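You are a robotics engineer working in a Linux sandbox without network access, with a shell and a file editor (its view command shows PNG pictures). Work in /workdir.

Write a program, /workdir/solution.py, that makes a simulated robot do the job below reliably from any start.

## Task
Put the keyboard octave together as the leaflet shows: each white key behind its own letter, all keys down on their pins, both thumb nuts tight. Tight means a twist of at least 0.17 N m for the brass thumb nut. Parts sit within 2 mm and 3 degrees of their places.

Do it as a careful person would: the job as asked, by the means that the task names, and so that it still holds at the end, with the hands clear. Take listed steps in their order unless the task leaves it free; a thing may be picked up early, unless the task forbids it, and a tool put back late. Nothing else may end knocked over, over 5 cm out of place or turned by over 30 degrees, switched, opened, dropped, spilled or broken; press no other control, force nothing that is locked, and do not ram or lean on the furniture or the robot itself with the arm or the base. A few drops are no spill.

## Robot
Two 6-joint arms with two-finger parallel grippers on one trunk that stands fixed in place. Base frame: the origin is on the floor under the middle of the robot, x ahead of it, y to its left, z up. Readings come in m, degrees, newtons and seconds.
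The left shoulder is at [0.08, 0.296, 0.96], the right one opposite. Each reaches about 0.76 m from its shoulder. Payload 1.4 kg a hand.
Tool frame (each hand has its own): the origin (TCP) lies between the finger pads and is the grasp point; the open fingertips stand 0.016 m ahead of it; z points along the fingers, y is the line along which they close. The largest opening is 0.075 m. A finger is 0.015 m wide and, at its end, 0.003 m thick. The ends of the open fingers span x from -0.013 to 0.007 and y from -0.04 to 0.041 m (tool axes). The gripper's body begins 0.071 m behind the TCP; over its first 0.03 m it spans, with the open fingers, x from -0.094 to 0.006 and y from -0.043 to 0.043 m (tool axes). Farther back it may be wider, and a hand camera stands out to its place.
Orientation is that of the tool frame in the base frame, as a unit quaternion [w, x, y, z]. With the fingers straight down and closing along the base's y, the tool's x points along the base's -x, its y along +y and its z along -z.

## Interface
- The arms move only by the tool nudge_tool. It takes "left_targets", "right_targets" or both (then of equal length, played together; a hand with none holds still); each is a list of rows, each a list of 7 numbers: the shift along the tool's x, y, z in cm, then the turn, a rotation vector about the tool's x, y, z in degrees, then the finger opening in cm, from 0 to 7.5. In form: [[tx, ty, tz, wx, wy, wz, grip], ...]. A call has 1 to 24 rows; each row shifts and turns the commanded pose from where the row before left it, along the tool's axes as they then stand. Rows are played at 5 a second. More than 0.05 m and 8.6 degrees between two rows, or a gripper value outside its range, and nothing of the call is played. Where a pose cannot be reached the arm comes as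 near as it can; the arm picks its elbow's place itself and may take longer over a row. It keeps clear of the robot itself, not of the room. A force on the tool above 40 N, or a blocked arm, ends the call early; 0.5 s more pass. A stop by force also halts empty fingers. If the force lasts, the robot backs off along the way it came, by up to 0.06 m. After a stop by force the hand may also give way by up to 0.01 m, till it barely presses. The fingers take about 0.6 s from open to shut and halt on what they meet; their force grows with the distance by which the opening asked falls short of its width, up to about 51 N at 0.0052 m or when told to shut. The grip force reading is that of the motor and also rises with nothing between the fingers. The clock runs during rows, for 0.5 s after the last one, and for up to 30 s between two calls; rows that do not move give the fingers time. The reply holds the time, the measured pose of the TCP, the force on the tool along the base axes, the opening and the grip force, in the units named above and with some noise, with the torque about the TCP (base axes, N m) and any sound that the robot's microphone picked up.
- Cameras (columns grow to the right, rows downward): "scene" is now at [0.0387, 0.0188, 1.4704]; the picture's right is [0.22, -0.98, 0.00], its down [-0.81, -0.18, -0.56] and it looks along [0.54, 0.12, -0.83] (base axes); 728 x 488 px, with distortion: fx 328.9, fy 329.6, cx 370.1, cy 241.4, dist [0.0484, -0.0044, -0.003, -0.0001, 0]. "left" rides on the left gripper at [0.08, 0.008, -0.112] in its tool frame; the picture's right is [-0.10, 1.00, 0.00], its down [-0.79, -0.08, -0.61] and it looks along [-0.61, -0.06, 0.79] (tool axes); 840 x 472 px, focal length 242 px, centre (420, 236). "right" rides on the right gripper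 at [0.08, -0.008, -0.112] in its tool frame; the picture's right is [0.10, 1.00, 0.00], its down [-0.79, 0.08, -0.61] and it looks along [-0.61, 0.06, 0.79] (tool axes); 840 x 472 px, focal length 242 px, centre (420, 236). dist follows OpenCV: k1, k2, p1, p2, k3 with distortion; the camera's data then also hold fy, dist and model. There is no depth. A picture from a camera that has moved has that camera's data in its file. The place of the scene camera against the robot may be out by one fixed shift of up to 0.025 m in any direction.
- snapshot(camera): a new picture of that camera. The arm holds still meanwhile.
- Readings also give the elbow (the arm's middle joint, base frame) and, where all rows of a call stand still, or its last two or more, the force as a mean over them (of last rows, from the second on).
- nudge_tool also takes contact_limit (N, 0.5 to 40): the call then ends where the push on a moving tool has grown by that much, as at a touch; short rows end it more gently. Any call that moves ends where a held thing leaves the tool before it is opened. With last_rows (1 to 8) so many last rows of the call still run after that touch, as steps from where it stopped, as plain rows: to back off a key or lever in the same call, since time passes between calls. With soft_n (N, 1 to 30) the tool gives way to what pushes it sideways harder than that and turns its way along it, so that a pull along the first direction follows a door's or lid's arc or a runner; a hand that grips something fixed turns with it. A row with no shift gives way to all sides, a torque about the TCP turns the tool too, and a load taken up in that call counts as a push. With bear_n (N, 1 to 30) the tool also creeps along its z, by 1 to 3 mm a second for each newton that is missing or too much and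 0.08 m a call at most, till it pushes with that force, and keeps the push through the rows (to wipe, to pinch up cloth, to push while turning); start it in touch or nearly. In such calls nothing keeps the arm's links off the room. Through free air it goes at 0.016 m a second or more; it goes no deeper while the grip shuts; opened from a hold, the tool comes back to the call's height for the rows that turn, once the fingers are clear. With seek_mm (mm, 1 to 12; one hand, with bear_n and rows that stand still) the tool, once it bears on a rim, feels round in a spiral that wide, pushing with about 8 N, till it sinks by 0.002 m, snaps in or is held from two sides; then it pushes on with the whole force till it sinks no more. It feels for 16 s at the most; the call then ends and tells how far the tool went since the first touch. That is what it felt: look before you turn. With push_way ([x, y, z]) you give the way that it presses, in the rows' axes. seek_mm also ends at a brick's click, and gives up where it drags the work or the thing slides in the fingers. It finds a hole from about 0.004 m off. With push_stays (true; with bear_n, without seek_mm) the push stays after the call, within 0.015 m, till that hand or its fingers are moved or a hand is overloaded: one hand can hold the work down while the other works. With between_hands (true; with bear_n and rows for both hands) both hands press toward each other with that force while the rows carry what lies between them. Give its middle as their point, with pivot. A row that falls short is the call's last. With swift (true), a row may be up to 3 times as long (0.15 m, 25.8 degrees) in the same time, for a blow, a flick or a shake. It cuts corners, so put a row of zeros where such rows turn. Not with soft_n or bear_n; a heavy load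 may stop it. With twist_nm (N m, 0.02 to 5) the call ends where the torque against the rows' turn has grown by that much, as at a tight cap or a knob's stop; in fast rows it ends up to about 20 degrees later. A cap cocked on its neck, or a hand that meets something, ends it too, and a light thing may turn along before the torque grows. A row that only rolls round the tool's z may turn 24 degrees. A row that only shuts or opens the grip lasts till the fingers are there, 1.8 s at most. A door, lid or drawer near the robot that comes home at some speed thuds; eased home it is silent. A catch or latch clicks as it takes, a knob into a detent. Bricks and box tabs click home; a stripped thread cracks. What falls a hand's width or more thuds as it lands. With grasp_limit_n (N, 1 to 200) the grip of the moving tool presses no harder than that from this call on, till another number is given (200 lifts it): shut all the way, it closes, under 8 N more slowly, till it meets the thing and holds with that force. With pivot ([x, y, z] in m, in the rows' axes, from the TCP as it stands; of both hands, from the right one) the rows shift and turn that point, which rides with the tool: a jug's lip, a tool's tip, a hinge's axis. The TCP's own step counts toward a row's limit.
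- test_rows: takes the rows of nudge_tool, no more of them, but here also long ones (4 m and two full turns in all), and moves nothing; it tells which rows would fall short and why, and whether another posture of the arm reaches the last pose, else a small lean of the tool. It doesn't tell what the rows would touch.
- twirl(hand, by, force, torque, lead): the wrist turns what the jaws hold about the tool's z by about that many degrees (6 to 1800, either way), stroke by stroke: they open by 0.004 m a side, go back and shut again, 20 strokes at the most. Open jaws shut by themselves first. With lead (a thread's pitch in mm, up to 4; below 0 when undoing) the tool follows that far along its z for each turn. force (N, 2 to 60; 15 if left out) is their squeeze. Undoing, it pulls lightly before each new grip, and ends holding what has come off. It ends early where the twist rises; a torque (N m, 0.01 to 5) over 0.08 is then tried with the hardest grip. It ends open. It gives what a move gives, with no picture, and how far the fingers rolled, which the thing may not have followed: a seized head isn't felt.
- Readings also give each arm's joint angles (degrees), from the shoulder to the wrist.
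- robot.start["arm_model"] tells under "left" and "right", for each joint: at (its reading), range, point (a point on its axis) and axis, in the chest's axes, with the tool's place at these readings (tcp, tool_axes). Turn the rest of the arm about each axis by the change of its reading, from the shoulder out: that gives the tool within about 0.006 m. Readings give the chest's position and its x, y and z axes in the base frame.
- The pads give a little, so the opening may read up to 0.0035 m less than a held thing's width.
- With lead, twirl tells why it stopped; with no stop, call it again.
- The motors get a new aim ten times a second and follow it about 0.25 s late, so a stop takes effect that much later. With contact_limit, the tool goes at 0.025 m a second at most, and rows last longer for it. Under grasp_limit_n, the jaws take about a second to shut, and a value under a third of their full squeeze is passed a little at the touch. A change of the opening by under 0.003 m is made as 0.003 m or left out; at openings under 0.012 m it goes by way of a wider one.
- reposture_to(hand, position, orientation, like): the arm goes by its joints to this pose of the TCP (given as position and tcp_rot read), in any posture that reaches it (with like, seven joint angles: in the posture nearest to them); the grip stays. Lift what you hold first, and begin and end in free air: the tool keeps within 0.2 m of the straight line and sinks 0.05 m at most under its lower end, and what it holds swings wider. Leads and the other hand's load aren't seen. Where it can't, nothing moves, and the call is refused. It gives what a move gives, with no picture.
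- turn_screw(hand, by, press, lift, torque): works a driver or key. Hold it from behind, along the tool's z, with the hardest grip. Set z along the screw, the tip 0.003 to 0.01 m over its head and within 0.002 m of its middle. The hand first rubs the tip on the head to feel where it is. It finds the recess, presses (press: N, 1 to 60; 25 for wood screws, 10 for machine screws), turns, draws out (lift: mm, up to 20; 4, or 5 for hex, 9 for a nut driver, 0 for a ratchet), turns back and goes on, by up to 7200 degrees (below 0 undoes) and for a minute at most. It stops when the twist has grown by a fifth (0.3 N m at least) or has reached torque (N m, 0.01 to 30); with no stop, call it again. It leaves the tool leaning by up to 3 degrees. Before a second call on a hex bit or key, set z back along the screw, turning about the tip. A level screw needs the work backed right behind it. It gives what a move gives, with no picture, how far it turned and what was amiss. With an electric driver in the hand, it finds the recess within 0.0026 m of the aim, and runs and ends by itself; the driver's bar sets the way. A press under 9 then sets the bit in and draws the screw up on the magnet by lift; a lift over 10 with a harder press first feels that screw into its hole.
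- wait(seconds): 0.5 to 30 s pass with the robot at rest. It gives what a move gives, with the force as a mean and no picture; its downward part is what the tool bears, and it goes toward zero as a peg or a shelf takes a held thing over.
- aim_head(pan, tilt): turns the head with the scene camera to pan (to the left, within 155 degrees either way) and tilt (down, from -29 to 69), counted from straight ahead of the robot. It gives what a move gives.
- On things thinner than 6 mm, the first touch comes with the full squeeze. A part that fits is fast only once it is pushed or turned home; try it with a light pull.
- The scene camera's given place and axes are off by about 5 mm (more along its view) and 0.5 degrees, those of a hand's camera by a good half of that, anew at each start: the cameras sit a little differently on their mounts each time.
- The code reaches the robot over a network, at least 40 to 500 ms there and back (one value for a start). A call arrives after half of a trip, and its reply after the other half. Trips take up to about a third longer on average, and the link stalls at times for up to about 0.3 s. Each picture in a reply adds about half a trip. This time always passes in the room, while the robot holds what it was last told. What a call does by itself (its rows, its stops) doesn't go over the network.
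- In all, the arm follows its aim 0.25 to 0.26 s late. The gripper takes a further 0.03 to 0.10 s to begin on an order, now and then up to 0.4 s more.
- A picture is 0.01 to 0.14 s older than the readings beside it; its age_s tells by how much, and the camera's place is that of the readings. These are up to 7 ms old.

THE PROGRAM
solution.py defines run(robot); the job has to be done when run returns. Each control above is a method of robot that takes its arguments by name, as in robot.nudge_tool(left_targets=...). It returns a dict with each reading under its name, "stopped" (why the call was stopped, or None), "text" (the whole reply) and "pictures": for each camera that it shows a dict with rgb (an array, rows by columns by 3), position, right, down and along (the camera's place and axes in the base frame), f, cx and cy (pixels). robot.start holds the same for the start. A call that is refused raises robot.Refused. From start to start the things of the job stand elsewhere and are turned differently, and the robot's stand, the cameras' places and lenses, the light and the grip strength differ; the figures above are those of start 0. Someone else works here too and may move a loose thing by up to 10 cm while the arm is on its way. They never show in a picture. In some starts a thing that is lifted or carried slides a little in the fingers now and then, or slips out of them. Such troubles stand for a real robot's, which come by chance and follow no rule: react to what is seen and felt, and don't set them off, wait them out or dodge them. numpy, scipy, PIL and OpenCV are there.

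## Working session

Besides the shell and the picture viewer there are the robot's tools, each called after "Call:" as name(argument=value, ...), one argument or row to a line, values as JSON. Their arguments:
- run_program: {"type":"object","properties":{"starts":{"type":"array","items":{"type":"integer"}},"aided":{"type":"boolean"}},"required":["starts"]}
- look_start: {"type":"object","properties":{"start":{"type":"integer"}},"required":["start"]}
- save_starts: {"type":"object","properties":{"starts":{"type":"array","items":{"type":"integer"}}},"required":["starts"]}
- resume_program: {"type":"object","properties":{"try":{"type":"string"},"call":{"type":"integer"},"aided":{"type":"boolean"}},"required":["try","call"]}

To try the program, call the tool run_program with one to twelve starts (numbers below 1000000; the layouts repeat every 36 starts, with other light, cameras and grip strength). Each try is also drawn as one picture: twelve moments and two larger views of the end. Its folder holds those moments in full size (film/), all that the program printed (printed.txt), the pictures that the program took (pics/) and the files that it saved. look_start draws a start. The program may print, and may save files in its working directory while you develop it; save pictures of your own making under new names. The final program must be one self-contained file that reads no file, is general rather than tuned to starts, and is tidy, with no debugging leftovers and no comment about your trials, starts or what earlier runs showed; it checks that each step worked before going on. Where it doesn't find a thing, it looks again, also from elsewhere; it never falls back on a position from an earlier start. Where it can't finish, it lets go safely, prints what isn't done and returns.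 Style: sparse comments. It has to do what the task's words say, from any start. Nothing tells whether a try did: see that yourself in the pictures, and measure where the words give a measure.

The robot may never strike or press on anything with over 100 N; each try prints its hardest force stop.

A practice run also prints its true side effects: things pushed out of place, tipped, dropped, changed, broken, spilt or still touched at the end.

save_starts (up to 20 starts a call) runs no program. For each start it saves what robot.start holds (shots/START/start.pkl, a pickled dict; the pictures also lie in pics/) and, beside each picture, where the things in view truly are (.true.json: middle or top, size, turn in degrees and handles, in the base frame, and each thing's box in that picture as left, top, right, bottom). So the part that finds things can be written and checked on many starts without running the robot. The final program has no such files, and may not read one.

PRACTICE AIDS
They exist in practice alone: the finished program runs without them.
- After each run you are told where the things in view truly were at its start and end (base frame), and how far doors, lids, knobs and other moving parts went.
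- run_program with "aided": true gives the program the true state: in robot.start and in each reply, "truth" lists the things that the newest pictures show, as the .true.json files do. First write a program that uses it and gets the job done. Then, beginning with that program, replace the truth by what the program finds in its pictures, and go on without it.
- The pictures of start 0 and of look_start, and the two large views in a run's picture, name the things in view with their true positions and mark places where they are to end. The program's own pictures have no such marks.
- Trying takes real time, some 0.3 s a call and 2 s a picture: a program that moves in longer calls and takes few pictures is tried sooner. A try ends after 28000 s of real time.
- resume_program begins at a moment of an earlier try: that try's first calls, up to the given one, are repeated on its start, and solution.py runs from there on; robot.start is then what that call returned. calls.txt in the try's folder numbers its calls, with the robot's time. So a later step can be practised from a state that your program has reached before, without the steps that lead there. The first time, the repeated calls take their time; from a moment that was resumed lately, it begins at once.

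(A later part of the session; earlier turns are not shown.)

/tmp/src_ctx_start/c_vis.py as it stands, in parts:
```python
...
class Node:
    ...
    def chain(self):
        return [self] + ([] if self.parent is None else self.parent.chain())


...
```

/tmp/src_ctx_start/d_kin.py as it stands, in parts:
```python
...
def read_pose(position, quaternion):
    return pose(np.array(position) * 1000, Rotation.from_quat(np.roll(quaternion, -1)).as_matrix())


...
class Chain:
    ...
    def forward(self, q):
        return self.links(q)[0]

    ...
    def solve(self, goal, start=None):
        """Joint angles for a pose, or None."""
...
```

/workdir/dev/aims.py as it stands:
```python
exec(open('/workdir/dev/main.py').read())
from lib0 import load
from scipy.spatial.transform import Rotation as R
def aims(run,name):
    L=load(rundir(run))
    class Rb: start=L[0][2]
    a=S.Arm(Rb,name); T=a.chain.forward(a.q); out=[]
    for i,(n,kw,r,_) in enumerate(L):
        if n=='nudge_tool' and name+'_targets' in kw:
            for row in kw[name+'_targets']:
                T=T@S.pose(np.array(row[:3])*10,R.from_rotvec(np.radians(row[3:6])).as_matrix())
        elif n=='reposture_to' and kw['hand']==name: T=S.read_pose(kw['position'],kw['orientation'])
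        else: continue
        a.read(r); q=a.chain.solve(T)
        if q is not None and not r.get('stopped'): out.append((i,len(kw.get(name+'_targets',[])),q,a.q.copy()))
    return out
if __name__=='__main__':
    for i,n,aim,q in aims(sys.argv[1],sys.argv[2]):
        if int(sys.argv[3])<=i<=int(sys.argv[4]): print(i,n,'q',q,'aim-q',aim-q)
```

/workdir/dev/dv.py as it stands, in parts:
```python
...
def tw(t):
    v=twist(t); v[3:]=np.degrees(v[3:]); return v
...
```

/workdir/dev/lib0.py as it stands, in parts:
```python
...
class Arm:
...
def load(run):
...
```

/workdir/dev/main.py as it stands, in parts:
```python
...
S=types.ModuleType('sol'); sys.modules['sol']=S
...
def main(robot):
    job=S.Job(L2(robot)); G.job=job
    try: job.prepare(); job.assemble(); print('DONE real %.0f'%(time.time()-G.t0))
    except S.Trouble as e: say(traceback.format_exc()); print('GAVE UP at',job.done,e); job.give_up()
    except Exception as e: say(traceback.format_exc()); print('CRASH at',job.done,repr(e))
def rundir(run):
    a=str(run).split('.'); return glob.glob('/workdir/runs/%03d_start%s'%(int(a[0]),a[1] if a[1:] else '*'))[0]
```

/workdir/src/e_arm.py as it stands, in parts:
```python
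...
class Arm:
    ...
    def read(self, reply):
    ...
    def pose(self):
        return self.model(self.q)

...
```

```bash
cd /workdir; awk '$1>=1149 && $1<=1164' runs/030_start1/trace.txt | cut -c1-150; python dev/aims.py 30.1 right 1150 1163;  awk '$1>=1615 && $1<=1650' runs/030_start1/trace.txt | cut -c1-150; awk '$1>=850 && $1<=935' runs/030_start2/trace.txt | cut -c1-150; awk '$1>=1190 && $1<=1220' runs/030_start4/trace.txt | cut -c1-150
```

```text
1149 1744  survey= frame [468.74  80.76  -2.47] 0.90 rail(628,-247,29)0.39 cheek(695,-267,33)0.43 nut(564,-236,0)0.20 nut(644,-182,0)0.13 missing []
1149 1744  carry cheek(695,-267,33)0.43 right cost 3.3 tilt 42 at [-43.   0.  13.] -> None
1152 1754    locate= 0.98/119 fix [-0.8   2.48  1.39] yaw 33.6
1154 1757    locate= 0.96/149 fix [-0.62  3.86 -0.12] yaw 33.5
1164 1772   pick= open 26.3 score 0.87 in hand [ 6.45 -0.17  9.72 -0.08 -1.66  0.23]
1164 1772   thread cheek
1150 13 q [-29.63  46.41  58.15  46.84  76.88 -16.18] aim-q [-0.2   1.42 -1.77 -0.55 -0.86 -1.29]
1151 12 q [ -1.09  70.69  36.88  32.59  68.5  -27.  ] aim-q [-0.05  0.57 -0.41  0.55 -0.29  0.04]
1153 7 q [ -1.19  74.06  37.13  30.86  68.57 -26.98] aim-q [-0.15 -0.16 -0.7   0.26 -0.41 -0.24]
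1155 7 q [ -1.42  75.15  37.17  28.55  68.23 -27.27] aim-q [-0.04  0.22  0.13  0.2  -0.08 -0.04]
1156 4 q [ -1.46  76.1   37.83  29.03  68.41 -27.29] aim-q [-0.01 -0.89 -0.02 -0.52 -0.28 -0.09]
1157 4 q [ -1.49  76.02  37.95  28.43  68.01 -27.07] aim-q [-0.02 -0.63 -0.42  0.15 -0.03 -0.21]
1158 4 q [ -1.48  75.63  37.68  28.36  68.   -27.12] aim-q [-0.06 -0.31  0.11 -0.11 -0.18 -0.17]
1159 2 q [ -1.46  75.72  38.75  28.14  68.02 -27.11] aim-q [-0.07 -0.37 -1.08  0.28 -0.11 -0.12]
1160 5 q [ -1.5   75.23  37.29  28.17  68.21 -27.1 ] aim-q [-0.01 -0.22  1.07 -0.22 -0.22 -0.12]
1161 3 q [ -1.54  75.32  39.4   28.3   68.03 -27.1 ] aim-q [-0.01 -0.1  -1.52  0.07 -0.14 -0.11]
1162 3 q [ -1.59  75.24  39.51  28.19  68.   -27.12] aim-q [ 0.03 -0.02 -1.63  0.18 -0.11 -0.1 ]
1163 7 q [ -1.55  72.67  39.29  31.8   67.99 -27.13] aim-q [-0.09 -0.28 -1.27  0.5  -0.19 -0.1 ]
1617 2626   stroke= [ 1.86 -0.58  7.41 -1.14 -0.48  0.55] tq -0.06 open 22.6
1619 2632   stroke= [ 1.61 -2.21  4.12 -0.04 -0.11 -0.28] tq -0.12 open 39.8
1620 2632    sight=  fr 0.85
1620 2632   inspect= [-0.01 -0.03  2.84  0.06  0.43 -0.  ] 0.97
1626 2648   stroke= [ 0.16 -0.58  4.83 -1.14  0.22  0.59] tq -0.11 open 22.9
1628 2655   stroke= [ 2.57 -4.78  8.03 -0.72 -0.31 -0.12] tq -0.08 open 39.8
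1634 2668   stroke= [ 0.7  -0.54  4.11 -0.96  0.11  0.39] tq 0.05 open 22.6
1636 2675   stroke= [ 1.26 -3.11  3.22 -0.14 -0.11 -0.05] tq -0.00 open 39.5
1640 2680  tighten RAISED Mislaid('the thumb nut is not between the fingers')
1645 2692  survey= frame [469.83  81.21  -2.17] 0.87  missing []
1645 2692  tighten right tilt 36 105..-40
1648 2701    sight=  fr 0.85
1648 2701   inspect= [-0.01  0.02  2.41  0.08  0.38 -0.  ] 0.97
1650 2704    sight=  fr 0.85
1650 2704   inspect= [-0.02 -0.02  2.05 -0.04  0.53  0.  ] 0.97
 850 1733   stroke= [ 0.37 -2.19  3.53 -0.27  0.02 -0.27] tq -0.07 open 40.3
 856 1750   stroke= [ 3.25 -0.54  5.36 -0.8  -0.62  0.42] tq 0.02 open 22.6
 858 1757   stroke= [ 1.29 -5.44  7.03 -0.87 -0.17 -0.11] tq -0.10 open 39.6
 859 1757    sight=  fr 0.89
 859 1757   inspect= [ 0.08 -0.02  0.04 -0.01  0.01 -0.  ] 0.96
 865 1776   stroke= [ 0.99  0.53  2.05 -0.59  0.03  0.23] tq 0.14 open 22.8
 867 1784   stroke= [ 0.46 -6.42  8.35 -0.9  -0.07 -0.35] tq -0.08 open 39.8
 873 1803   stroke= [ 2.39  0.46  5.62 -0.44 -0.48  0.13] tq 0.02 open 22.4
 875 1810   stroke= [ 0.65 -3.97  5.3  -0.35  0.08  0.03] tq -0.06 open 40.5
 879 1817  tighten RAISED Mislaid('the thumb nut is not between the fingers')
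 884 1830  survey= frame [461.77 -23.54   0.18] 0.88 nut(580,80,0)0.30 missing []
 884 1830  tighten left tilt 36 45..-95
 887 1838    sight=  fr 0.92
 887 1838   inspect= [ 0.08  0.01 -0.01 -0.09 -0.52 -0.  ] 0.92
 889 1842    sight=  fr 0.92
 889 1842   inspect= [ 0.04  0.    0.   -0.03  0.01 -0.  ] 0.97
 895 1863   stroke= [ 2.62 -0.61  6.21 -0.75 -0.6   0.63] tq 0.01 open 21.9
 897 1870   stroke= [ 2.35 -4.65  8.79 -1.01 -0.32  0.05] tq -0.06 open 39.9
 898 1870    sight=  fr 0.89
 898 1870   inspect= [-0.08  0.06 -1.32 -0.04  0.61 -0.  ] 0.98
 903 1880    STOPPED stopped in row 6 (left hand): the held thing left the tool; the commanded pose is now the measured one
 904 1882   stroke RAISED Stopped('the left arm stopped (stopped in row 6 (left hand): the held thing left the tool; the commanded pose is now the mea
 922 1913   wrench= 0.00 idle 0.06 at -6
 924 1918   stroke= [ 1.3  -2.41  6.22 -1.04 -0.27 -0.04] tq -0.03 open 39.9
 925 1918    sight=  fr 0.91
 925 1918   inspect= [ 0.21 -0.21  0.82 -0.07  0.37 -0.  ] 0.98
 931 1933    STOPPED stopped in row 4 (left hand): the torque grew by the amount asked; the commanded pose is now the measured one
 932 1934   stroke RAISED Stopped('the left arm stopped (stopped in row 4 (left hand): the torque grew by the amount asked; the commanded pose is now 
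 935 1939   wrench= 0.54 idle 0.06 at -55
1190 2161   stroke= [-1.1   3.7  -4.86 -0.36  0.32 -0.11] tq -0.07 open 40.3
1196 2176   stroke= [-1.47 -1.15 -4.77  0.23 -0.61  0.83] tq 0.12 open 22.3
1198 2184   stroke= [-2.37  4.25 -6.07 -0.3   0.33 -0.23] tq -0.06 open 40.3
1204 2200   stroke= [ 2.39 -1.74 -4.41  0.11 -1.15  0.76] tq 0.14 open 22.9
1206 2207   stroke= [-0.62  4.18 -5.79 -0.33  0.24 -0.01] tq -0.05 open 40.0
1207 2207    sight=  fr 0.91
1207 2207   inspect= [ 0.03 -0.02 -0.01  0.05 -0.05  0.  ] 1.00
1211 2215  tighten RAISED Mislaid('the thumb nut is not between the fingers')
1216 2228  survey= frame [430.42 129.04  -0.31] 0.88  missing []
1216 2228  tighten left tilt 36 40..-100
1219 2236    sight=  fr 0.94
1219 2236   inspect= [ 0.03  0.01 -0.21 -0.04  0.07 -0.  ] 0.97
```

```bash
cd /workdir; cat > dev/steps.py <<'E'
__name__='x'
exec(open('/workdir/dev/aims.py').read())
def steps(run,name):
    L=load(rundir(run))
    class Rb: start=L[0][2]
    a=S.Arm(Rb,name); T=a.chain.forward(a.q); out=[]
    for i,(n,kw,r,_) in enumerate(L):
        if n=='nudge_tool' and name+'_targets' in kw:
            Ts=[]
            for row in kw[name+'_targets']:
                T=T@S.pose(np.array(row[:3])*10,R.from_rotvec(np.radians(row[3:6])).as_matrix()); Ts.append(T)
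            before=a.q.copy(); a.read(r)
            if len(Ts)==3 and not r.get('stopped') and np.abs(kw[name+'_targets'][1][:6]).max()>1e-3:
                qs=[a.chain.solve(t) for t in Ts]
                if all(q is not None for q in qs): out.append((i,before,qs[0]-before,qs[1]-qs[0],qs[2]-qs[0],a.q-before))
        elif n=='reposture_to' and kw['hand']==name: T=S.read_pose(kw['position'],kw['orientation']); a.read(r)
    return out
D=[(run,name)+s for run in sys.argv[1:] for name in('left','right') for s in steps(run,name)]
pickle.dump(D,open('/tmp/steps.pkl','wb'))
q,c0,pulse,ch,mv=(np.array([d[k] for d in D]) for k in(3,4,5,6,7))
used=np.abs(pulse)>0.08
for lo,hi in((0,42),(42,52),(52,65),(65,80),(80,100),(100,150)):
    m=(q[:,2]>=lo)&(q[:,2]<hi)
    e=mv-ch
    print(lo,hi,m.sum(),'used rms',np.array([np.sqrt((e[m&used[:,j],j]**2).mean()) for j in range(6)]),'bias',np.array([(e*np.sign(pulse))[m&used[:,j],j].mean() for j in range(6)]),'idle rms',np.array([np.sqrt((e[m&~used[:,j],j]**2).mean()) for j in range(6)]),'chg',np.array([np.abs(ch[m&used[:,j],j]).mean() for j in range(6)]))
E
python dev/steps.py 30.1 30.2 30.4 30.6 30.7 30.8 30.9 30.10
```

```text
0 42 476 used rms [0.26 0.52 1.64 0.8  0.12 0.12] bias [-0.25  0.03 -0.7   0.31 -0.02 -0.01] idle rms [0.08 0.27 0.99 0.69 0.07 0.04] chg [0.44 0.34 0.42 0.34 0.26 0.3 ]
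42 52 436 used rms [0.12 0.36 0.99 0.68 0.11 0.11] bias [-0.09 -0.13 -0.46  0.1  -0.01 -0.  ] idle rms [0.07 0.1  0.61 0.43 0.06 0.03] chg [0.44 0.32 0.38 0.33 0.27 0.36]
52 65 420 used rms [ nan 0.26 0.64 0.43 0.1  0.1 ] bias [  nan -0.11 -0.4  -0.05 -0.02  0.  ] idle rms [0.06 0.06 0.5  0.42 0.05 0.03] chg [ nan 0.29 0.32 0.26 0.18 0.15]
65 80 138 used rms [ nan 0.24 0.29 0.48 0.21 0.08] bias [  nan -0.15 -0.16 -0.27 -0.12 -0.  ] idle rms [0.06 0.03 0.16 0.05 0.05 0.03] chg [ nan 0.24 0.34 0.37 0.25 0.14]
80 100 81 used rms [0.33 0.27 0.29 0.29 0.13 0.09] bias [-0.33 -0.17 -0.24 -0.13 -0.03 -0.01] idle rms [0.07 0.03 0.11 0.22 0.03 0.04] chg [0.43 0.28 0.25 0.26 0.23 0.16]
100 150 60 used rms [0.15 0.44 0.16 0.53 0.1  0.11] bias [-0.1  -0.04 -0.14 -0.19 -0.01 -0.02] idle rms [0.09 0.03 0.03 0.04 0.03 0.03] chg [0.43 0.44 0.26 0.39 0.2  0.15]/workdir/dev/steps.py:25: RuntimeWarning: Mean of empty slice.
  print(lo,hi,m.sum(),'used rms',np.array([np.sqrt((e[m&used[:,j],j]**2).mean()) for j in range(6)]),'bias',np.array([(e*np.sign(pulse))[m&used[:,j],j].mean() for j in range(6)]),'idle rms',np.array([np.sqrt((e[m&~used[:,j],j]**2).mean()) for j in range(6)]),'chg',np.array([np.abs(ch[m&used[:,j],j]).mean() for j in range(6)]))
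numpy/_core/_methods.py:144: RuntimeWarning: invalid value encountered in scalar divide
  ret = ret.dtype.type(ret / rcount)
```

```bash
cd /workdir; cat > /tmp/a.py <<'E'
import pickle,numpy as np,warnings; warnings.simplefilter('ignore')
np.set_printoptions(suppress=True,linewidth=220,precision=2)
D=pickle.load(open('/tmp/steps.pkl','rb'))
rep={('30.8','left'):319,('30.4','left'):259,('30.7','right'):761,('30.2','left'):904,('30.10','left'):1099}
for key in sorted({d[:2] for d in D}):
  for after in (0,1):
    X=[d for d in D if d[:2]==key and (d[2]>rep.get(key,1e9))==after and 30<d[3][2]<65]
    if len(X)<8: continue
    q,c0,pulse,ch,mv=(np.array([d[k] for d in X]) for k in(3,4,5,6,7)); used=np.abs(pulse)>0.08; e=mv-ch
    print(key,after,len(X),'elbow %.0f'%q[:,2].mean(),'rms',np.sqrt((e**2).mean(0))[1:4],'mean',e.mean(0)[1:4],'lag0',c0.mean(0)[1:4])
X=[d for d in D if d[:2]==('30.4','left') and d[2]>1150][:25]
for d in X: print(d[2],d[3][1:4],'c0',d[4][1:4],'pulse',d[5][1:4],'ch',d[6][1:4],'mv',d[7][1:4])
E
python /tmp/a.py
```

```text
('30.1', 'left') 0 23 elbow 50 rms [0.18 0.31 0.16] mean [-0.07 -0.19  0.09] lag0 [ 0.19 -0.6   0.24]
('30.1', 'right') 0 204 elbow 43 rms [0.3  0.8  0.42] mean [-0.07  0.06 -0.02] lag0 [-0.54  0.49 -0.46]
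('30.10', 'left') 0 72 elbow 45 rms [0.29 0.87 0.42] mean [-0.07  0.14 -0.11] lag0 [-0.62  0.59 -0.48]
('30.10', 'right') 0 87 elbow 51 rms [0.24 0.66 0.32] mean [ 0.1  -0.35  0.13] lag0 [-0.86  0.64 -0.57]
('30.2', 'left') 0 80 elbow 45 rms [0.44 1.49 0.73] mean [ 0.18 -0.73  0.28] lag0 [-0.5   0.16 -0.12]
('30.2', 'right') 0 35 elbow 48 rms [0.23 0.47 0.25] mean [-0.13  0.22 -0.08] lag0 [-0.09 -0.49  0.3 ]
('30.4', 'left') 1 65 elbow 50 rms [0.38 1.72 1.29] mean [-0.2   1.14 -0.84] lag0 [-0.3   0.14 -0.27]
('30.4', 'right') 0 145 elbow 53 rms [0.29 0.86 0.66] mean [-0.1   0.72 -0.43] lag0 [-0.02 -0.01 -0.01]
('30.6', 'left') 0 13 elbow 56 rms [0.27 0.17 0.2 ] mean [ 0.16  0.02 -0.06] lag0 [-0.21 -0.06 -0.2 ]
('30.6', 'right') 0 20 elbow 59 rms [0.17 0.33 0.2 ] mean [ 0.04 -0.1   0.04] lag0 [ 0.22 -0.99  0.09]
('30.7', 'left') 0 19 elbow 55 rms [0.22 0.67 0.35] mean [ 0.08 -0.18  0.08] lag0 [ 0.19 -0.88  0.39]
('30.7', 'right') 0 102 elbow 51 rms [0.24 0.83 0.43] mean [ 0.01  0.14 -0.13] lag0 [-0.21 -0.08 -0.23]
('30.7', 'right') 1 8 elbow 39 rms [0.34 0.81 0.21] mean [ 0.07 -0.46 -0.01] lag0 [-0.11 -0.7  -0.3 ]
('30.8', 'left') 0 43 elbow 54 rms [0.21 0.78 0.42] mean [ 0.05 -0.52  0.26] lag0 [-0.85  0.78 -0.47]
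('30.8', 'left') 1 104 elbow 46 rms [0.3  1.19 0.67] mean [-0.   -0.28  0.13] lag0 [-0.22 -0.31  0.01]
('30.8', 'right') 0 85 elbow 41 rms [0.19 0.51 0.38] mean [ 0.01 -0.01 -0.14] lag0 [-0.02 -0.19 -0.36]
('30.9', 'left') 0 32 elbow 49 rms [0.25 0.77 0.39] mean [-0.13  0.52 -0.26] lag0 [ 0.45 -1.17  0.48]
('30.9', 'right') 0 86 elbow 43 rms [0.38 0.75 0.35] mean [-0.06 -0.01  0.01] lag0 [-0.15 -0.41  0.02]
1152 [65.49 42.69 63.39] c0 [-0.18 -0.05 -0.27] pulse [ 0.   -1.79 -1.87] ch [-0.   -0.21 -0.6 ] mv [-0.26  2.32 -3.09]
1153 [65.23 45.01 60.3 ] c0 [-0.18 -0.05 -0.27] pulse [-2.66 -2.84  2.36] ch [-0.7  -0.62  0.66] mv [-1.07  1.93 -1.05]
1154 [64.16 46.94 59.25] c0 [-0.18 -0.06 -0.27] pulse [-2.13 -3.07  0.  ] ch [-0.6  -0.59 -0.  ] mv [-0.16  0.46 -1.04]
1166 [65.61 42.86 63.34] c0 [-0.18 -0.06 -0.27] pulse [ 0.   -2.29 -1.93] ch [-0.   -0.31 -0.69] mv [-0.23  2.28 -3.18]
1167 [65.38 45.14 60.16] c0 [-0.18 -0.05 -0.27] pulse [-2.77 -3.2   2.53] ch [-0.71 -0.65  0.66] mv [-0.73  0.96 -0.33]
1168 [64.65 46.1  59.83] c0 [-0.18 -0.06 -0.27] pulse [-2.41 -2.98  0.  ] ch [-0.52 -0.49 -0.  ] mv [ 0.01  0.49 -1.11]
1175 [66.35 41.77 63.61] c0 [-0.18 -0.05 -0.27] pulse [ 0.   -3.21  0.  ] ch [-0.   -0.73 -0.  ] mv [-0.45  2.93 -2.71]
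1177 [62.9  46.88 59.08] c0 [-0.18 -0.05 -0.27] pulse [ 2.78  0.   -1.44] ch [ 0.5   0.   -0.52] mv [-0.06  2.65 -2.47]
1183 [65.75 42.22 63.3 ] c0 [-0.18 -0.05 -0.27] pulse [-0.    1.12 -1.75] ch [-0.    0.12 -0.72] mv [-0.34  3.48 -3.19]
1184 [65.41 45.7  60.11] c0 [-0.18 -0.06 -0.27] pulse [-2.79 -3.36  2.07] ch [-0.74 -0.81  0.2 ] mv [-2.    2.59 -2.02]
1185 [63.41 48.29 58.09] c0 [-0.18 -0.06 -0.27] pulse [-1.65 -3.17 -0.82] ch [-0.31 -0.59 -0.3 ] mv [-0.6   1.73 -2.08]
1191 [65.41 43.71 62.3 ] c0 [-0.18 -0.05 -0.27] pulse [ 0.   -3.01 -1.25] ch [-0.   -0.62 -0.45] mv [-0.22  2.07 -2.52]
1192 [65.2  45.78 59.79] c0 [-0.18 -0.05 -0.27] pulse [-2.31 -3.53  2.39] ch [-0.74 -0.79  0.32] mv [-0.58  0.69 -0.91]
1193 [64.61 46.47 58.87] c0 [-0.18 -0.05 -0.27] pulse [-2.18 -3.2   2.88] ch [-0.58 -0.61  0.42] mv [-0.96  2.45 -1.89]
1199 [65.22 44.45 61.83] c0 [-0.18 -0.06 -0.27] pulse [ 0.   -3.27 -1.25] ch [-0.   -0.76 -0.44] mv [-0.85  3.06 -3.45]
1200 [64.37 47.5  58.38] c0 [-0.18 -0.05 -0.27] pulse [-1.87 -3.14  2.25] ch [-0.49 -0.58  0.16] mv [-1.29  2.53 -2.27]
1201 [63.08 50.04 56.1 ] c0 [-0.18 -0.05 -0.27] pulse [-1.67 -3.2   2.43] ch [-0.48 -0.61  0.14] mv [-1.18  2.35 -2.21]
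1208 [65.45 44.06 61.98] c0 [-0.18 -0.06 -0.27] pulse [-1.36 -2.63 -1.21] ch [-0.21 -0.41 -0.43] mv [-0.55  1.94 -2.56]
1209 [64.9  46.   59.42] c0 [-0.18 -0.05 -0.27] pulse [-1.87 -3.24  2.5 ] ch [-0.59 -0.63  0.3 ] mv [-1.    2.18 -1.65]
1210 [63.9  48.18 57.78] c0 [-0.18 -0.06 -0.27] pulse [-1.96 -3.3   0.  ] ch [-0.64 -0.66 -0.  ] mv [-1.49  3.3  -2.91]
1222 [66.72 41.48 63.68] c0 [ 0.44 -0.97  0.72] pulse [ 0.   -3.56 -1.54] ch [-0.   -0.81 -0.57] mv [-0.33  1.81 -2.88]
1223 [66.39 43.29 60.8 ] c0 [ 0.44 -0.96  0.72] pulse [-2.25 -3.46  2.94] ch [-0.63 -0.64  0.5 ] mv [-0.2  1.3 -0.7]
```

```bash
cd /workdir; cat > /tmp/a.py <<'E'
__name__='x'
exec(open('/workdir/dev/aims.py').read())
run,name=sys.argv[1:3]
A=aims(run,name); L=load(rundir(run))
class Rb: start=L[0][2]
c=S.Arm(Rb,name).chain
for i,n,a,q in A:
    if int(sys.argv[3])<=i<=int(sys.argv[4]) and n not in(2,3):
        print(i,n,[k for k in L[i][1] if 'targets' not in k][:2],'q',q.round(),'a-q',a-q,'d',(c.forward(a)-c.forward(q))[:3,3].round(1))
E
python /tmp/a.py 30.4 left 985 1135
```

```text
989 24 ['swift', 'twist_nm'] q [  11.   54.   63.   66.   78. -100.] a-q [-0.14 -0.9   0.67 -0.21  0.71 -0.3 ] d [0.5 3.2 4.4]
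991 16 ['swift'] q [  9.  54.  62.  69. 101. 109.] a-q [-0.21 -0.77  1.13 -0.63  0.07 -0.02] d [-0.9  2.1  1.3]
995 0 ['hand', 'position'] q [10. 51. 68. 51. 96. 28.] a-q [-0.14 -0.58  0.58 -0.49 -0.1  -0.36] d [0.4 1.  2.1]
996 4 [] q [10. 51. 68. 51. 96. 28.] a-q [ 0.24 -1.69  1.2  -1.11 -0.73 -2.7 ] d [ 1.  -2.5  8.2]
997 4 [] q [10. 51. 68. 51. 95. 26.] a-q [ 0.25 -1.75  1.31 -1.22 -0.83 -3.22] d [ 0.9 -2.5  8.3]
1001 7 [] q [10. 48. 65. 57. 95. 26.] a-q [-0.05 -0.2  -0.74  0.07 -0.04 -0.  ] d [ 3.7 -0.4  4.8]
1002 14 [] q [-32.  19.  78.  63.  93.  14.] a-q [-0.64 -1.49  0.94  0.94 -0.91 -1.28] d [-8.8 -2.3  4.3]
1003 13 [] q [-78.   5.  93.  70.  90.  -0.] a-q [ 0.17  0.57 -0.68  0.15  0.05  0.25] d [1.4 2.1 0.2]
1086 13 [] q [ -9.  41.  59.  71. 110.  43.] a-q [ 0.01  1.38 -1.85  0.64  1.56  1.54] d [ 4.   4.3 -1.6]
1087 13 [] q [ 38.  66.  35.  72. 126.  75.] a-q [-0.01  0.34 -0.4  -0.78  0.24  0.26] d [ 3.7 -2.  -0.7]
1089 7 [] q [ 38.  66.  39.  66. 126.  74.] a-q [-0.02  0.41 -1.04  0.34 -0.07 -0.06] d [ 1.5 -1.2  1.1]
1095 15 ['swift', 'twist_nm'] q [ 28.  45.  82.  18.  81. -12.] a-q [-0.74  1.87 -1.81  1.69 -2.04 -4.2 ] d [ 1.9  3.7 -8.8]
1096 15 ['swift', 'twist_nm'] q [ 24.  66.  39.  66.  55. -74.] a-q [-0.07 -0.33  0.55 -0.72  0.71 -0.16] d [ 2.6  1.7 -0.1]
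1098 23 ['swift'] q [ 38.  66.  40.  65. 125.  75.] a-q [-0.1   0.89 -1.7   0.81  0.05 -0.06] d [ 1.9 -0.1 -0.2]
1103 15 ['swift', 'twist_nm'] q [ 29.  46.  83.  16.  81. -12.] a-q [-0.85  0.91 -2.65  3.22 -2.33 -4.39] d [3.2 3.3 2.1]
1104 15 ['swift', 'twist_nm'] q [ 24.  66.  43.  62.  56. -73.] a-q [-0.17  0.19 -2.79  2.6  -0.17 -0.75] d [ 2.2  0.4 10.8]
1106 23 ['swift'] q [ 38.  66.  40.  66. 125.  74.] a-q [-0.17  0.58 -1.35  0.44  0.2  -0.03] d [3.1 0.3 1.3]
1111 15 ['swift', 'twist_nm'] q [ 29.  46.  83.  17.  81. -12.] a-q [-0.96  1.32 -2.26  2.83 -2.42 -4.4 ] d [ 2.   4.9 -3.2]
1112 15 ['swift', 'twist_nm'] q [ 24.  67.  41.  64.  55. -74.] a-q [-0.18 -0.34 -0.7   0.77  0.54 -0.33] d [2.4 2.5 5.5]
1114 23 ['swift'] q [ 38.  66.  40.  65. 125.  74.] a-q [-0.03  1.11 -1.77  1.04  0.27  0.15] d [ 1.1  0.4 -1.7]
1117 15 ['swift', 'twist_nm'] q [ 29.  46.  83.  17.  81. -12.] a-q [-0.85  1.7  -2.14  2.45 -2.12 -4.37] d [ 1.7  4.8 -6.7]
1118 15 ['swift', 'twist_nm'] q [ 24.  65.  43.  63.  55. -73.] a-q [-0.04  0.94 -2.6   2.06  0.99 -0.93] d [2.7 2.4 2.1]
1120 23 ['swift'] q [ 38.  66.  40.  65. 125.  74.] a-q [-0.07  0.64 -1.57  1.19  0.18  0.22] d [0.9 0.7 1.4]
1124 15 ['swift', 'twist_nm'] q [ 29.  46.  83.  17.  80. -13.] a-q [-0.66  1.51 -2.4   2.77 -1.87 -3.88] d [ 1.6  3.3 -4.2]
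1125 15 ['swift', 'twist_nm'] q [ 24.  66.  43.  62.  55. -73.] a-q [-0.12  0.78 -2.7   2.13  0.45 -0.79] d [2.7 1.6 4.5]
1127 23 ['swift'] q [ 38.  66.  40.  65. 125.  74.] a-q [-0.04  0.94 -1.37  0.85  0.04  0.01] d [ 0.3  0.3 -2.2]
1132 15 ['swift', 'twist_nm'] q [ 29.  46.  83.  17.  80. -14.] a-q [-0.69  1.3  -2.35  2.71 -1.44 -2.77] d [ 2.2  3.7 -2.6]
1133 15 ['swift', 'twist_nm'] q [ 24.  66.  43.  62.  55. -73.] a-q [-0.08  0.67 -2.78  2.23  0.46 -0.45] d [2.6 1.2 5.9]
1135 23 ['swift'] q [ 38.  66.  41.  65. 125.  74.] a-q [-0.04  0.87 -2.29  1.36  0.34  0.26] d [ 2.5 -0.4  2.9]
```

```bash
cd /workdir; cat > /tmp/b.py <<'E'
import pickle,numpy as np,warnings; warnings.simplefilter('ignore')
np.set_printoptions(suppress=True,linewidth=220,precision=2)
D=pickle.load(open('/tmp/steps.pkl','rb'))
X=[d for d in D if d[:2]==('30.4','left') and 640<d[2]<1150]
for d in X: print(d[2],d[3].round(),'c0',d[4][1:4],'pulse',d[5][1:4],'ch',d[6][1:4],'mv',d[7][1:4])
E
python /tmp/b.py | tail -42; cat > /tmp/c.py <<'E'
exec(open('/workdir/dev/main.py').read())
from lib0 import load
L=load(rundir('30.4'))
class Rb: start=L[0][2]
a=S.Arm(Rb,'left')
for i in (1002,1086,1087,1095,1096,1098,1200):
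    r=L[i][2]; q=np.array(r['left_joint angles'])[S.JOINTS]
    print(i,q,tw(S.inv(a.chain.forward(q))@S.read_pose(r['left_position'],r['left_tcp_rot'])))
print(np.array(L[1200][1]['left_targets'])); print(L[1200][2]['t']-L[1199][2]['t'],L[1200][2]['text'][-400:])
E
python /tmp/c.py
```

```text
679 [29. 57. 54. 60. 96. 28.] c0 [-0.28  0.23 -0.2 ] pulse [ 2.05 -2.2  -1.74] ch [ 0.13 -0.3  -0.29] mv [ 0.02 -0.02 -0.55]
685 [29. 57. 54. 58. 96. 28.] c0 [-0.28  0.23 -0.2 ] pulse [ 2.73 -0.    1.58] ch [ 0.23 -0.    0.42] mv [ 0.03 -0.1   0.49]
687 [29. 58. 54. 59. 96. 28.] c0 [-0.28  0.23 -0.2 ] pulse [-2.89 -0.    0.  ] ch [-0.38 -0.    0.  ] mv [-0.14  0.16 -0.17]
691 [29. 57. 54. 59. 96. 28.] c0 [-0.28  0.23 -0.2 ] pulse [-3.28 -1.82 -0.  ] ch [-0.32 -0.13  0.  ] mv [-0.29 -0.   -0.  ]
710 [14. 55. 71. 25. 91.  1.] c0 [-0.44  0.24 -0.19] pulse [ 2.65 -0.   -1.01] ch [ 0.32 -0.   -0.09] mv [ 0.02 -0.08  0.11]
711 [14. 55. 71. 25. 91.  1.] c0 [-0.44  0.24 -0.19] pulse [ 2.98  0.   -1.24] ch [ 0.34  0.   -0.11] mv [ 0.22 -0.03 -0.04]
725 [ 13.  70.  45.  54.  56. -70.] c0 [-0.34  0.19 -0.01] pulse [0.   1.57 1.08] ch [0.   0.22 0.14] mv [ 0.03 -0.06  0.31]
736 [ 13.  26. 112.   9.  98.  10.] c0 [-0.4   0.09  0.02] pulse [-3.05 -0.   -1.41] ch [-0.42  0.   -0.15] mv [-0.39 -0.    0.01]
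749 [ 13.  29. 114.   3.  98.  11.] c0 [-0.4   0.09  0.02] pulse [-2.57  0.    1.03] ch [-0.27  0.    0.12] mv [-0.1  -0.02  0.02]
845 [ 32.  21. 137.   8.  76. -42.] c0 [-0.32  0.02  0.11] pulse [-2.85 -0.    1.62] ch [-0.48  0.    0.29] mv [-0.7   0.02  0.21]
847 [ 32.  21. 137.   9.  76. -43.] c0 [-0.32  0.02  0.11] pulse [-2.52 -0.   -1.74] ch [-0.42  0.   -0.14] mv [-0.42 -0.05 -0.02]
870 [ 12.  52.  64.  60.  68. -77.] c0 [-0.43  0.13  0.04] pulse [-2.17  0.    1.25] ch [-0.27  0.    0.14] mv [ 0.   -0.04  0.25]
897 [51. 70. 48. 27. 85. -8.] c0 [-0.74  0.7  -0.49] pulse [ 2.77  1.86 -2.21] ch [ 0.41  0.36 -0.47] mv [ 0.14  0.1  -0.25]
899 [51. 70. 48. 27. 84. -8.] c0 [-0.74  0.7  -0.49] pulse [ 3.26  0.   -0.  ] ch [ 0.37 -0.    0.  ] mv [ 0.36 -0.21  0.11]
901 [51. 71. 47. 27. 83. -8.] c0 [-0.74  0.7  -0.49] pulse [-0.    2.69 -0.  ] ch [0.   0.51 0.  ] mv [ 0.06 -0.4   0.27]
931 [ 10.  53.  61.  70. 101. 110.] c0 [-0.61  0.63 -0.46] pulse [ 3.16  2.33 -0.  ] ch [0.59 0.45 0.  ] mv [0.08 1.26 0.03]
932 [ 10.  53.  63.  70. 101. 110.] c0 [-0.6   0.62 -0.46] pulse [ 2.6   0.   -2.77] ch [ 0.08  0.   -0.71] mv [ 0.11  0.06 -0.9 ]
937 [  9.  53.  62.  69. 101. 109.] c0 [-0.61  0.62 -0.46] pulse [ 2.81  0.   -0.  ] ch [ 0.3 -0.   0. ] mv [-0.03  0.06 -0.12]
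938 [  9.  53.  62.  69. 101. 109.] c0 [-0.61  0.62 -0.46] pulse [ 3.12 -0.    0.  ] ch [ 0.31 -0.    0.  ] mv [ 0.14  0.08 -0.06]
943 [  9.  53.  62.  69. 101. 109.] c0 [-0.61  0.62 -0.46] pulse [ 3.15  0.   -0.  ] ch [ 0.36 -0.    0.  ] mv [ 0.07 -0.03  0.01]
950 [  9.  53.  63.  68. 101. 109.] c0 [-0.61  0.62 -0.46] pulse [ 3.02  0.   -1.56] ch [ 0.41 -0.   -0.19] mv [ 0.2  -0.01 -0.32]
958 [  9.  53.  62.  69. 101. 109.] c0 [-0.61  0.62 -0.46] pulse [ 3.01  0.   -0.  ] ch [ 0.28 -0.    0.  ] mv [-0.02  0.44 -0.13]
963 [  9.  54.  62.  69. 101. 109.] c0 [-0.61  0.62 -0.46] pulse [ 3.03  0.   -0.  ] ch [ 0.29 -0.    0.  ] mv [0.35 0.01 0.05]
968 [  9.  53.  62.  69. 101. 109.] c0 [-0.61  0.62 -0.46] pulse [ 2.98  0.   -0.  ] ch [ 0.39 -0.    0.  ] mv [ 0.15 -0.02  0.09]
974 [  9.  54.  61.  70. 101. 109.] c0 [-0.61  0.62 -0.46] pulse [ 3.05  1.67 -1.56] ch [ 0.31  0.32 -0.24] mv [ 0.05  0.62 -0.51]
980 [  9.  54.  62.  69. 101. 109.] c0 [-0.61  0.62 -0.46] pulse [ 3.36  0.   -1.28] ch [ 0.48  0.   -0.2 ] mv [ 0.44 -0.03 -0.15]
985 [ 10.  53.  62.  69. 101. 109.] c0 [-0.61  0.62 -0.46] pulse [ 3.34  0.   -0.  ] ch [ 0.54  0.   -0.  ] mv [ 0.86 -0.13  0.11]
986 [ 10.  54.  62.  69. 102. 110.] c0 [-0.61  0.62 -0.46] pulse [-2.17 -0.    0.  ] ch [-0.23  0.   -0.  ] mv [-0.06  0.03 -0.17]
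992 [  9.  54.  62.  69. 101. 109.] c0 [-0.61  0.62 -0.46] pulse [-0.    1.69 -1.29] ch [ 0.    0.41 -0.14] mv [-0.05  0.27 -0.19]
1091 [ 38.  66.  39.  66. 126.  74.] c0 [-0.18 -0.05 -0.27] pulse [ 2.38  0.   -1.39] ch [ 0.26 -0.   -0.22] mv [ 0.07 -0.15 -0.44]
1093 [ 38.  66.  39.  66. 125.  74.] c0 [-0.18 -0.05 -0.27] pulse [2.61 0.   1.33] ch [ 0.29 -0.    0.11] mv [-0.09  0.09 -0.02]
1099 [ 38.  66.  40.  65. 125.  75.] c0 [-0.18 -0.05 -0.27] pulse [ 2.98  0.   -1.37] ch [ 0.41 -0.   -0.29] mv [-0.09  0.61 -1.  ]
1100 [ 38.  66.  41.  64. 125.  74.] c0 [-0.18 -0.05 -0.27] pulse [-0.    1.88 -0.  ] ch [0.   0.33 0.  ] mv [-0.05  1.41 -0.29]
1101 [ 38.  66.  42.  64. 125.  74.] c0 [-0.18 -0.06 -0.27] pulse [-2.42 -1.84 -1.12] ch [-0.26 -0.43 -0.35] mv [-0.31  1.65 -1.57]
1107 [ 38.  66.  40.  66. 125.  74.] c0 [-0.18 -0.05 -0.27] pulse [ 2.89 -0.   -1.1 ] ch [ 0.29  0.   -0.36] mv [-0.12  0.39 -0.89]
1108 [ 38.  66.  40.  65. 125.  74.] c0 [-0.18 -0.05 -0.27] pulse [-0.    1.66 -0.53] ch [ 0.    0.39 -0.14] mv [-0.11  2.22 -0.87]
1109 [ 38.  66.  42.  64. 125.  74.] c0 [-0.18 -0.06 -0.27] pulse [-2.69 -2.45 -0.75] ch [-0.47 -0.64 -0.27] mv [-0.52 -0.01 -0.5 ]
1115 [ 38.  66.  40.  65. 125.  74.] c0 [-0.18 -0.05 -0.27] pulse [ 3.2   1.26 -1.14] ch [ 0.41  0.31 -0.39] mv [ 0.13  0.7  -0.61]
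1122 [ 38.  66.  40.  65. 125.  74.] c0 [-0.18 -0.05 -0.27] pulse [ 2.88  0.   -0.  ] ch [ 0.21 -0.    0.  ] mv [-0.11  1.02 -0.78]
1128 [ 38.  66.  40.  65. 125.  74.] c0 [-0.18 -0.05 -0.27] pulse [ 3.24  1.25 -1.1 ] ch [ 0.41  0.36 -0.28] mv [-0.2   2.62 -1.51]
1129 [ 38.  66.  42.  64. 125.  74.] c0 [-0.18 -0.06 -0.27] pulse [-2.16 -2.07 -0.82] ch [-0.24 -0.41 -0.3 ] mv [-0.73  1.83 -1.8 ]
1130 [ 38.  65.  44.  62. 125.  74.] c0 [-0.18 -0.05 -0.27] pulse [-2.05 -2.53  0.  ] ch [-0.37 -0.5  -0.  ] mv [-0.82  1.08 -1.13]
1002 [-31.7  19.4  78.2  62.6  93.   14. ] [-0.38 -0.18 -0.47  0.04 -0.12 -0.04]
1086 [ -9.2  41.4  59.3  70.5 110.3  43.2] [ 0.01 -0.25 -0.36 -0.04  0.07 -0.03]
1087 [ 38.1  66.4  34.6  71.6 125.7  74.7] [ 0.   -0.08  0.21  0.03 -0.01  0.01]
1095 [ 28.5  45.3  82.4  18.   80.7 -12.3] [-0.11  0.05 -0.11 -0.02 -0.01 -0.03]
1096 [ 23.6  66.5  39.4  65.5  54.8 -73.7] [-0.25 -0.06 -0.13  0.03  0.   -0.06]
1098 [ 37.8  66.   40.   65.5 125.4  74.5] [-0.45 -0.25  0.   -0.11 -0.03 -0.05]
1200 [ 38.   63.   50.   56.1 125.   71.5] [ 0.45  0.44  0.76 -0.15  0.04  0.05]
[[ 0.57  0.3   0.77 -0.    0.1  -0.3   4.  ]
 [-1.74 -0.75 -2.45  2.5   0.3   1.9   4.  ]
 [ 1.32  0.56  1.89 -1.72 -0.3  -0.92  4.  ]]
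1.3999999999996362 e: [0.6, 0.0, 0.4]
right_moment: [0.02, -0.03, -0.03]
right_opening: 0.0282
right_grip_force: 0.0
right_joint angles: [-78.5, 5.6, 0.0, 91.4, 70.3, 89.9, -0.5]
right_elbow: [0.0691, -0.345, 1.223]
left joints allow a turn about the tool's z of: [40.0, -40.0]
chest position: [-0.0002, 0.0001, 0.9599]
chest axes: [[1.0, 0.0, 0.0001], [0.0, 1.0, 0.0], [-0.0001, 0.0, 1.0]]
head pan, tilt: [14.9, 64.0]
```

```bash
cd /workdir; python /tmp/a.py 30.4 left 1135 1240 | grep -v twist; python /tmp/a.py 30.2 left 760 900 | grep -v twist;  python /tmp/a.py 30.9 right 900 1040 | grep -v twist
```

```text
1135 23 ['swift'] q [ 38.  66.  41.  65. 125.  74.] a-q [-0.04  0.87 -2.29  1.36  0.34  0.26] d [ 2.5 -0.4  2.9]
1140 23 ['swift'] q [ 38.  66.  41.  65. 125.  74.] a-q [-0.08  0.98 -2.48  1.23  0.23  0.12] d [ 3.4 -0.8  2.8]
1145 23 ['swift'] q [ 38.  66.  42.  64. 125.  74.] a-q [-0.1   1.19 -3.25  1.79  0.21 -0.05] d [ 3.7 -1.   4.3]
1151 23 ['swift'] q [ 38.  65.  43.  63. 125.  74.] a-q [ 0.05  1.54 -3.94  2.21  0.29  0.12] d [ 3.6 -2.4  4.5]
1159 23 ['swift'] q [ 38.  66.  42.  64. 125.  74.] a-q [-0.09  1.44 -3.47  1.94  0.19  0.01] d [ 3.5 -1.   3.1]
1164 23 ['swift'] q [ 38.  66.  43.  63. 125.  74.] a-q [-0.17  1.45 -3.97  2.1   0.29 -0.08] d [ 5.3 -1.1  5.5]
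1173 23 ['swift'] q [ 38.  66.  42.  64. 125.  75.] a-q [-0.08  0.85 -3.06  1.89  0.3  -0.19] d [ 3.4 -0.7  6.6]
1176 4 [] q [ 38.  63.  47.  59. 125.  71.] a-q [-0.07  1.91 -3.18  1.9   0.23  0.45] d [ 2.4 -0.4 -2.4]
1182 23 ['swift'] q [ 38.  66.  42.  63. 125.  74.] a-q [-0.12  1.72 -4.09  2.41  0.42 -0.05] d [ 4.  -0.2  3.6]
1190 23 ['swift'] q [ 38.  65.  44.  62. 125.  74.] a-q [-0.02  2.07 -5.51  3.33  0.43  0.18] d [ 5.  -2.2  6.9]
1198 23 ['swift'] q [ 38.  65.  44.  62. 125.  74.] a-q [-0.14  2.27 -6.18  3.72  0.43  0.17] d [ 6.3 -1.8  8.1]
1206 23 ['swift'] q [ 38.  65.  44.  62. 125.  74.] a-q [ 0.01  2.06 -5.72  3.49  0.34  0.1 ] d [ 4.9 -2.8  7.8]
1213 8 [] q [ 39.  59.  51.  59. 123.  70.] a-q [-0.1   0.95 -4.8   3.03  0.07  0.08] d [ 6.1 -3.6 13.6]
1214 18 [] q [-10.  26.  71.  62. 110.  42.] a-q [ 0.38 -0.64 -2.05  3.07 -0.98 -0.93] d [-5.2 -6.2 12.2]
1215 17 [] q [-79.   7.  93.  69.  90.  -1.] a-q [ 0.56 -0.49 -1.28  1.28 -0.11  0.68] d [ 3.6 -1.6  8.1]
1217 13 [] q [-10.  43.  59.  70. 110.  43.] a-q [ 0.39  2.46 -5.58  3.21  1.61  2.16] d [7.9 1.8 6.4]
1218 13 [] q [ 38.  65.  38.  69. 125.  75.] a-q [  0.03   5.04 -10.85   5.15   0.41   0.25] d [ 8.5 -5.6  4.7]
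1220 7 [] q [ 38.  67.  41.  64. 125.  74.] a-q [-0.07  2.16 -5.92  3.78  0.4   0.16] d [ 4.5 -1.3  7.7]
1224 4 [] q [ 38.  64.  46.  59. 126.  72.] a-q [-0.22  1.47 -3.2   1.91 -0.12 -0.05] d [ 3.2 -0.2  1.2]
1228 0 ['hand', 'position'] q [ 28.  49.  77.  22.  74. -22.] a-q [-0.02  0.44 -1.    0.9  -0.39 -0.87] d [ 0.9 -0.8  0.4]
1229 4 [] q [ 28.  49.  77.  22.  74. -23.] a-q [-0.48  1.31 -1.53  2.29 -1.03 -2.82] d [-0.9  4.4 -6.5]
1230 4 [] q [ 27.  50.  77.  23.  73. -25.] a-q [-0.61  1.49 -1.88  2.62 -1.42 -3.  ] d [-0.7  4.4 -6.4]
1234 8 [] q [ 28.  47.  73.  30.  73. -25.] a-q [-0.08 -0.27 -0.02 -0.13  0.11  0.23] d [1.5 0.3 2.7]
1235 17 [] q [-16.  21.  79.  47.  80. -14.] a-q [-0.36 -1.63  1.26  0.84  0.21  0.51] d [-9.5  0.5  3.3]
1236 17 [] q [-78.   6.  91.  71.  90.   0.] a-q [ 0.03  0.33 -0.07 -0.19 -0.09  0.04] d [ 0.7  1.2 -1.3]
760 12 [] q [ 34.  65.  37.  72. 127.  80.] a-q [-0.05 -0.3   0.86 -1.15  0.11  0.3 ] d [ 2.1 -0.5 -0.9]
762 7 [] q [ 34.  64.  43.  65. 128.  80.] a-q [ 0.02  0.07 -0.21  0.71  0.16  0.38] d [-1.4  1.1  0.3]
771 24 ['swift'] q [ 34.  64.  44.  65. 128.  80.] a-q [ 0.01 -0.16 -0.13  0.31 -0.04  0.47] d [-0.1 -0.2  1.8]
779 24 ['swift'] q [ 34.  64.  43.  65. 128.  80.] a-q [-0.04 -0.19  0.12  0.15 -0.    0.26] d [-0.3  0.6  1. ]
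786 24 ['swift'] q [ 34.  64.  43.  65. 128.  80.] a-q [-0.04 -0.51  0.76 -0.29  0.06  0.5 ] d [-0.2  0.8  1.1]
795 24 ['swift'] q [ 34.  64.  43.  65. 128.  80.] a-q [-0.1  -0.17  0.65 -0.11  0.03  0.59] d [-0.9  1.7 -1.5]
804 23 ['swift'] q [ 34.  65.  43.  65. 128.  80.] a-q [-0.12 -0.71  1.36 -0.61  0.03  0.21] d [-0.8  2.   0.1]
812 23 ['swift'] q [ 34.  65.  42.  65. 128.  80.] a-q [-0.04 -1.05  2.02 -0.91  0.1   0.23] d [-1.7  1.9  0.2]
820 23 ['swift'] q [ 34.  64.  43.  65. 128.  80.] a-q [ 0.02 -0.49  1.15 -0.48  0.11  0.52] d [-1.2  0.9 -0.8]
828 23 ['swift'] q [ 34.  65.  42.  66. 128.  80.] a-q [-0.08 -0.81  2.64 -1.2   0.03  0.42] d [-3.2  3.1 -4.9]
835 24 ['swift'] q [ 34.  66.  41.  65. 128.  80.] a-q [-0.03 -1.08  2.16 -0.88  0.22  0.5 ] d [-2.   2.3 -0.1]
837 4 [] q [ 34.  68.  37.  69. 128.  82.] a-q [ 0.   -1.73  2.35 -1.37  0.05 -0.02] d [-0.   0.2  5. ]
842 24 ['swift'] q [ 34.  65.  42.  65. 128.  80.] a-q [-0.01 -0.79  1.64 -0.76  0.04  0.38] d [-1.5  1.2 -0.4]
850 24 ['swift'] q [ 34.  65.  42.  65. 128.  80.] a-q [-0.03 -0.65  1.24 -0.55  0.1   0.49] d [-0.8  1.1  0.2]
858 24 ['swift'] q [ 34.  66.  41.  65. 128.  80.] a-q [-0.02 -0.93  2.52 -1.02  0.01  0.31] d [-3.5  2.6 -3.3]
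867 24 ['swift'] q [ 34.  66.  40.  66. 128.  80.] a-q [-0.09 -1.08  3.13 -1.36  0.14  0.49] d [-3.5  3.8 -4.5]
875 24 ['swift'] q [ 34.  67.  39.  67. 128.  80.] a-q [-0.02 -1.6   3.53 -2.04  0.13  0.12] d [-2.2  2.1 -1.6]
881 8 [] q [ 34.  70.  21.  78. 129.  83.] a-q [-0.28 -3.62  7.12 -3.41 -0.26  0.05] d [-2.1  3.8  0.1]
882 17 [] q [-14.  35.  49.  76. 113.  49.] a-q [-0.59 -2.51  3.03 -2.21 -1.78 -2.29] d [-3.3 -0.1  5. ]
883 16 [] q [-77.   5.  91.  70.  90.   1.] a-q [-0.78  0.15  0.72 -0.52 -0.28 -0.77] d [-3.9  0.5 -3.9]
885 13 [] q [ -8.  43.  56.  72. 113.  50.] a-q [-0.55  0.18  0.9  -0.94  1.15  0.98] d [-0.5  7.3 -4.7]
886 12 [] q [ 34.  68.  30.  74. 128.  79.] a-q [-0.16 -2.85  5.93 -3.52  0.22  0.15] d [-0.9  3.1 -1. ]
888 8 [] q [ 34.  67.  38.  67. 128.  80.] a-q [-0.15 -2.36  4.65 -2.52  0.12 -0.19] d [-2.6  3.8  0. ]
897 22 ['swift'] q [ 34.  65.  41.  65. 128.  80.] a-q [-0.07 -1.13  2.53 -1.42 -0.11  0.06] d [-2.   1.7 -1.6]
901 8 [] q [26. 45. 73. 34. 93.  5.] a-q [-0.11 -0.13 -0.61  0.14 -0.02 -0.19] d [2.9 0.2 4.4]
902 16 [] q [ 21.  66.  34.  74.  63. -78.] a-q [-0.12 -0.16  0.05 -0.06 -0.27 -0.58] d [ 1.  -0.1  1.4]
904 7 [] q [ 21.  65.  41.  68.  62. -78.] a-q [-0.21  0.17 -2.02  1.43 -0.15 -0.58] d [ 3.2 -0.5  7.7]
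913 20 ['swift'] q [ 21.  65.  40.  69.  62. -78.] a-q [-0.2   0.28 -0.71  0.4  -0.07 -0.46] d [ 1.7 -1.2  0.8]
921 20 ['swift'] q [ 21.  65.  39.  69.  62. -78.] a-q [-0.15  0.53 -0.13  0.27 -0.1  -0.56] d [-0.7 -1.6 -4.1]
927 20 ['swift'] q [ 21.  65.  39.  69.  62. -78.] a-q [-0.19 -0.02  0.79 -0.42  0.28 -0.65] d [ 0.1 -2.8 -3.6]
928 4 [] q [ 21.  66.  39.  70.  63. -79.] a-q [-0.11 -0.69 -0.09 -0.11 -0.35 -0.14] d [2.5 1.  6.9]
935 20 ['swift'] q [ 21.  65.  40.  68.  62. -78.] a-q [-0.2   0.54 -0.59  0.26 -0.1  -0.55] d [ 1.3 -1.3 -2. ]
944 20 ['swift'] q [ 21.  65.  39.  68.  62. -78.] a-q [-0.23  0.22 -0.28  0.29 -0.1  -0.57] d [ 0.7 -1.8 -0.6]
951 20 ['swift'] q [ 21.  65.  40.  68.  62. -78.] a-q [-0.24  0.23 -0.69  0.51 -0.12 -0.49] d [ 1.4 -1.5  1.1]
959 20 ['swift'] q [ 21.  65.  40.  68.  62. -78.] a-q [-0.25  0.66 -1.23  0.48 -0.11 -0.49] d [ 2.8 -1.1 -0.2]
967 20 ['swift'] q [ 21.  65.  40.  68.  62. -78.] a-q [-0.21  0.49 -1.09  0.62 -0.01 -0.6 ] d [ 2.1 -1.3  0.6]
975 20 ['swift'] q [ 21.  64.  41.  67.  62. -78.] a-q [-0.21  1.13 -1.91  0.84 -0.09 -0.48] d [ 3.  -0.7 -1.2]
982 20 ['swift'] q [ 21.  65.  41.  68.  62. -78.] a-q [-0.27  0.57 -1.12  0.49 -0.05 -0.46] d [ 2.7 -1.6  0.1]
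990 20 ['swift'] q [ 21.  65.  41.  68.  62. -78.] a-q [-0.22  0.65 -1.    0.27 -0.14 -0.68] d [ 2.8 -0.8 -1. ]
998 20 ['swift'] q [ 21.  64.  43.  67.  62. -78.] a-q [-0.21  1.67 -2.96  1.36  0.24 -0.66] d [ 4.6 -1.2 -1.5]
1007 19 ['swift'] q [ 21.  59.  51.  61.  63. -75.] a-q [-0.33  1.35 -1.57  0.68 -0.23 -0.72] d [ 2.8 -1.5 -4.4]
1015 19 ['swift'] q [ 20.  60.  51.  62.  63. -75.] a-q [-0.27  0.93 -1.31  0.17 -0.31 -0.62] d [ 4.2 -0.2 -1.8]
1023 19 ['swift'] q [ 21.  59.  51.  62.  63. -75.] a-q [-0.4   1.07 -1.41  0.27 -0.34 -0.73] d [ 4.5 -1.3 -2.5]
1030 0 ['hand', 'position'] q [ 28.  47.  76.  32. 103.  24.] a-q [-0.06 -0.14 -0.7   0.28 -0.07 -0.26] d [2.9 1.  4.6]
1031 4 [] q [ 28.  47.  76.  32. 103.  24.] a-q [ 0.02  1.48 -0.98 -0.33  0.75  2.57] d [ 3.6  1.6 -7.1]
1032 4 [] q [ 28.  48.  76.  32. 104.  26.] a-q [ 0.08  1.76 -1.64  0.42  1.29  3.67] d [ 4.   1.5 -6.8]
1033 4 [] q [ 28.  48.  75.  34. 105.  29.] a-q [ 0.2   1.44 -0.96 -0.2   1.56  3.4 ] d [ 3.6  1.3 -6.8]
1037 7 [] q [ 28.  46.  70.  41. 105.  29.] a-q [ 0.02 -0.27 -0.4  -0.11  0.02 -0.25] d [2.5 1.3 4.6]
1038 16 [] q [-15.  20.  78.  52.  99.  17.] a-q [ 0.23 -1.28  0.77  1.07 -0.77 -0.58] d [-6.8  5.5  3.3]
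1039 16 [] q [-78.   6.  91.  70.  90.  -0.] a-q [-0.09  0.23  0.54 -0.22 -0.04 -0.08] d [-0.6  0.8 -3.6]
```

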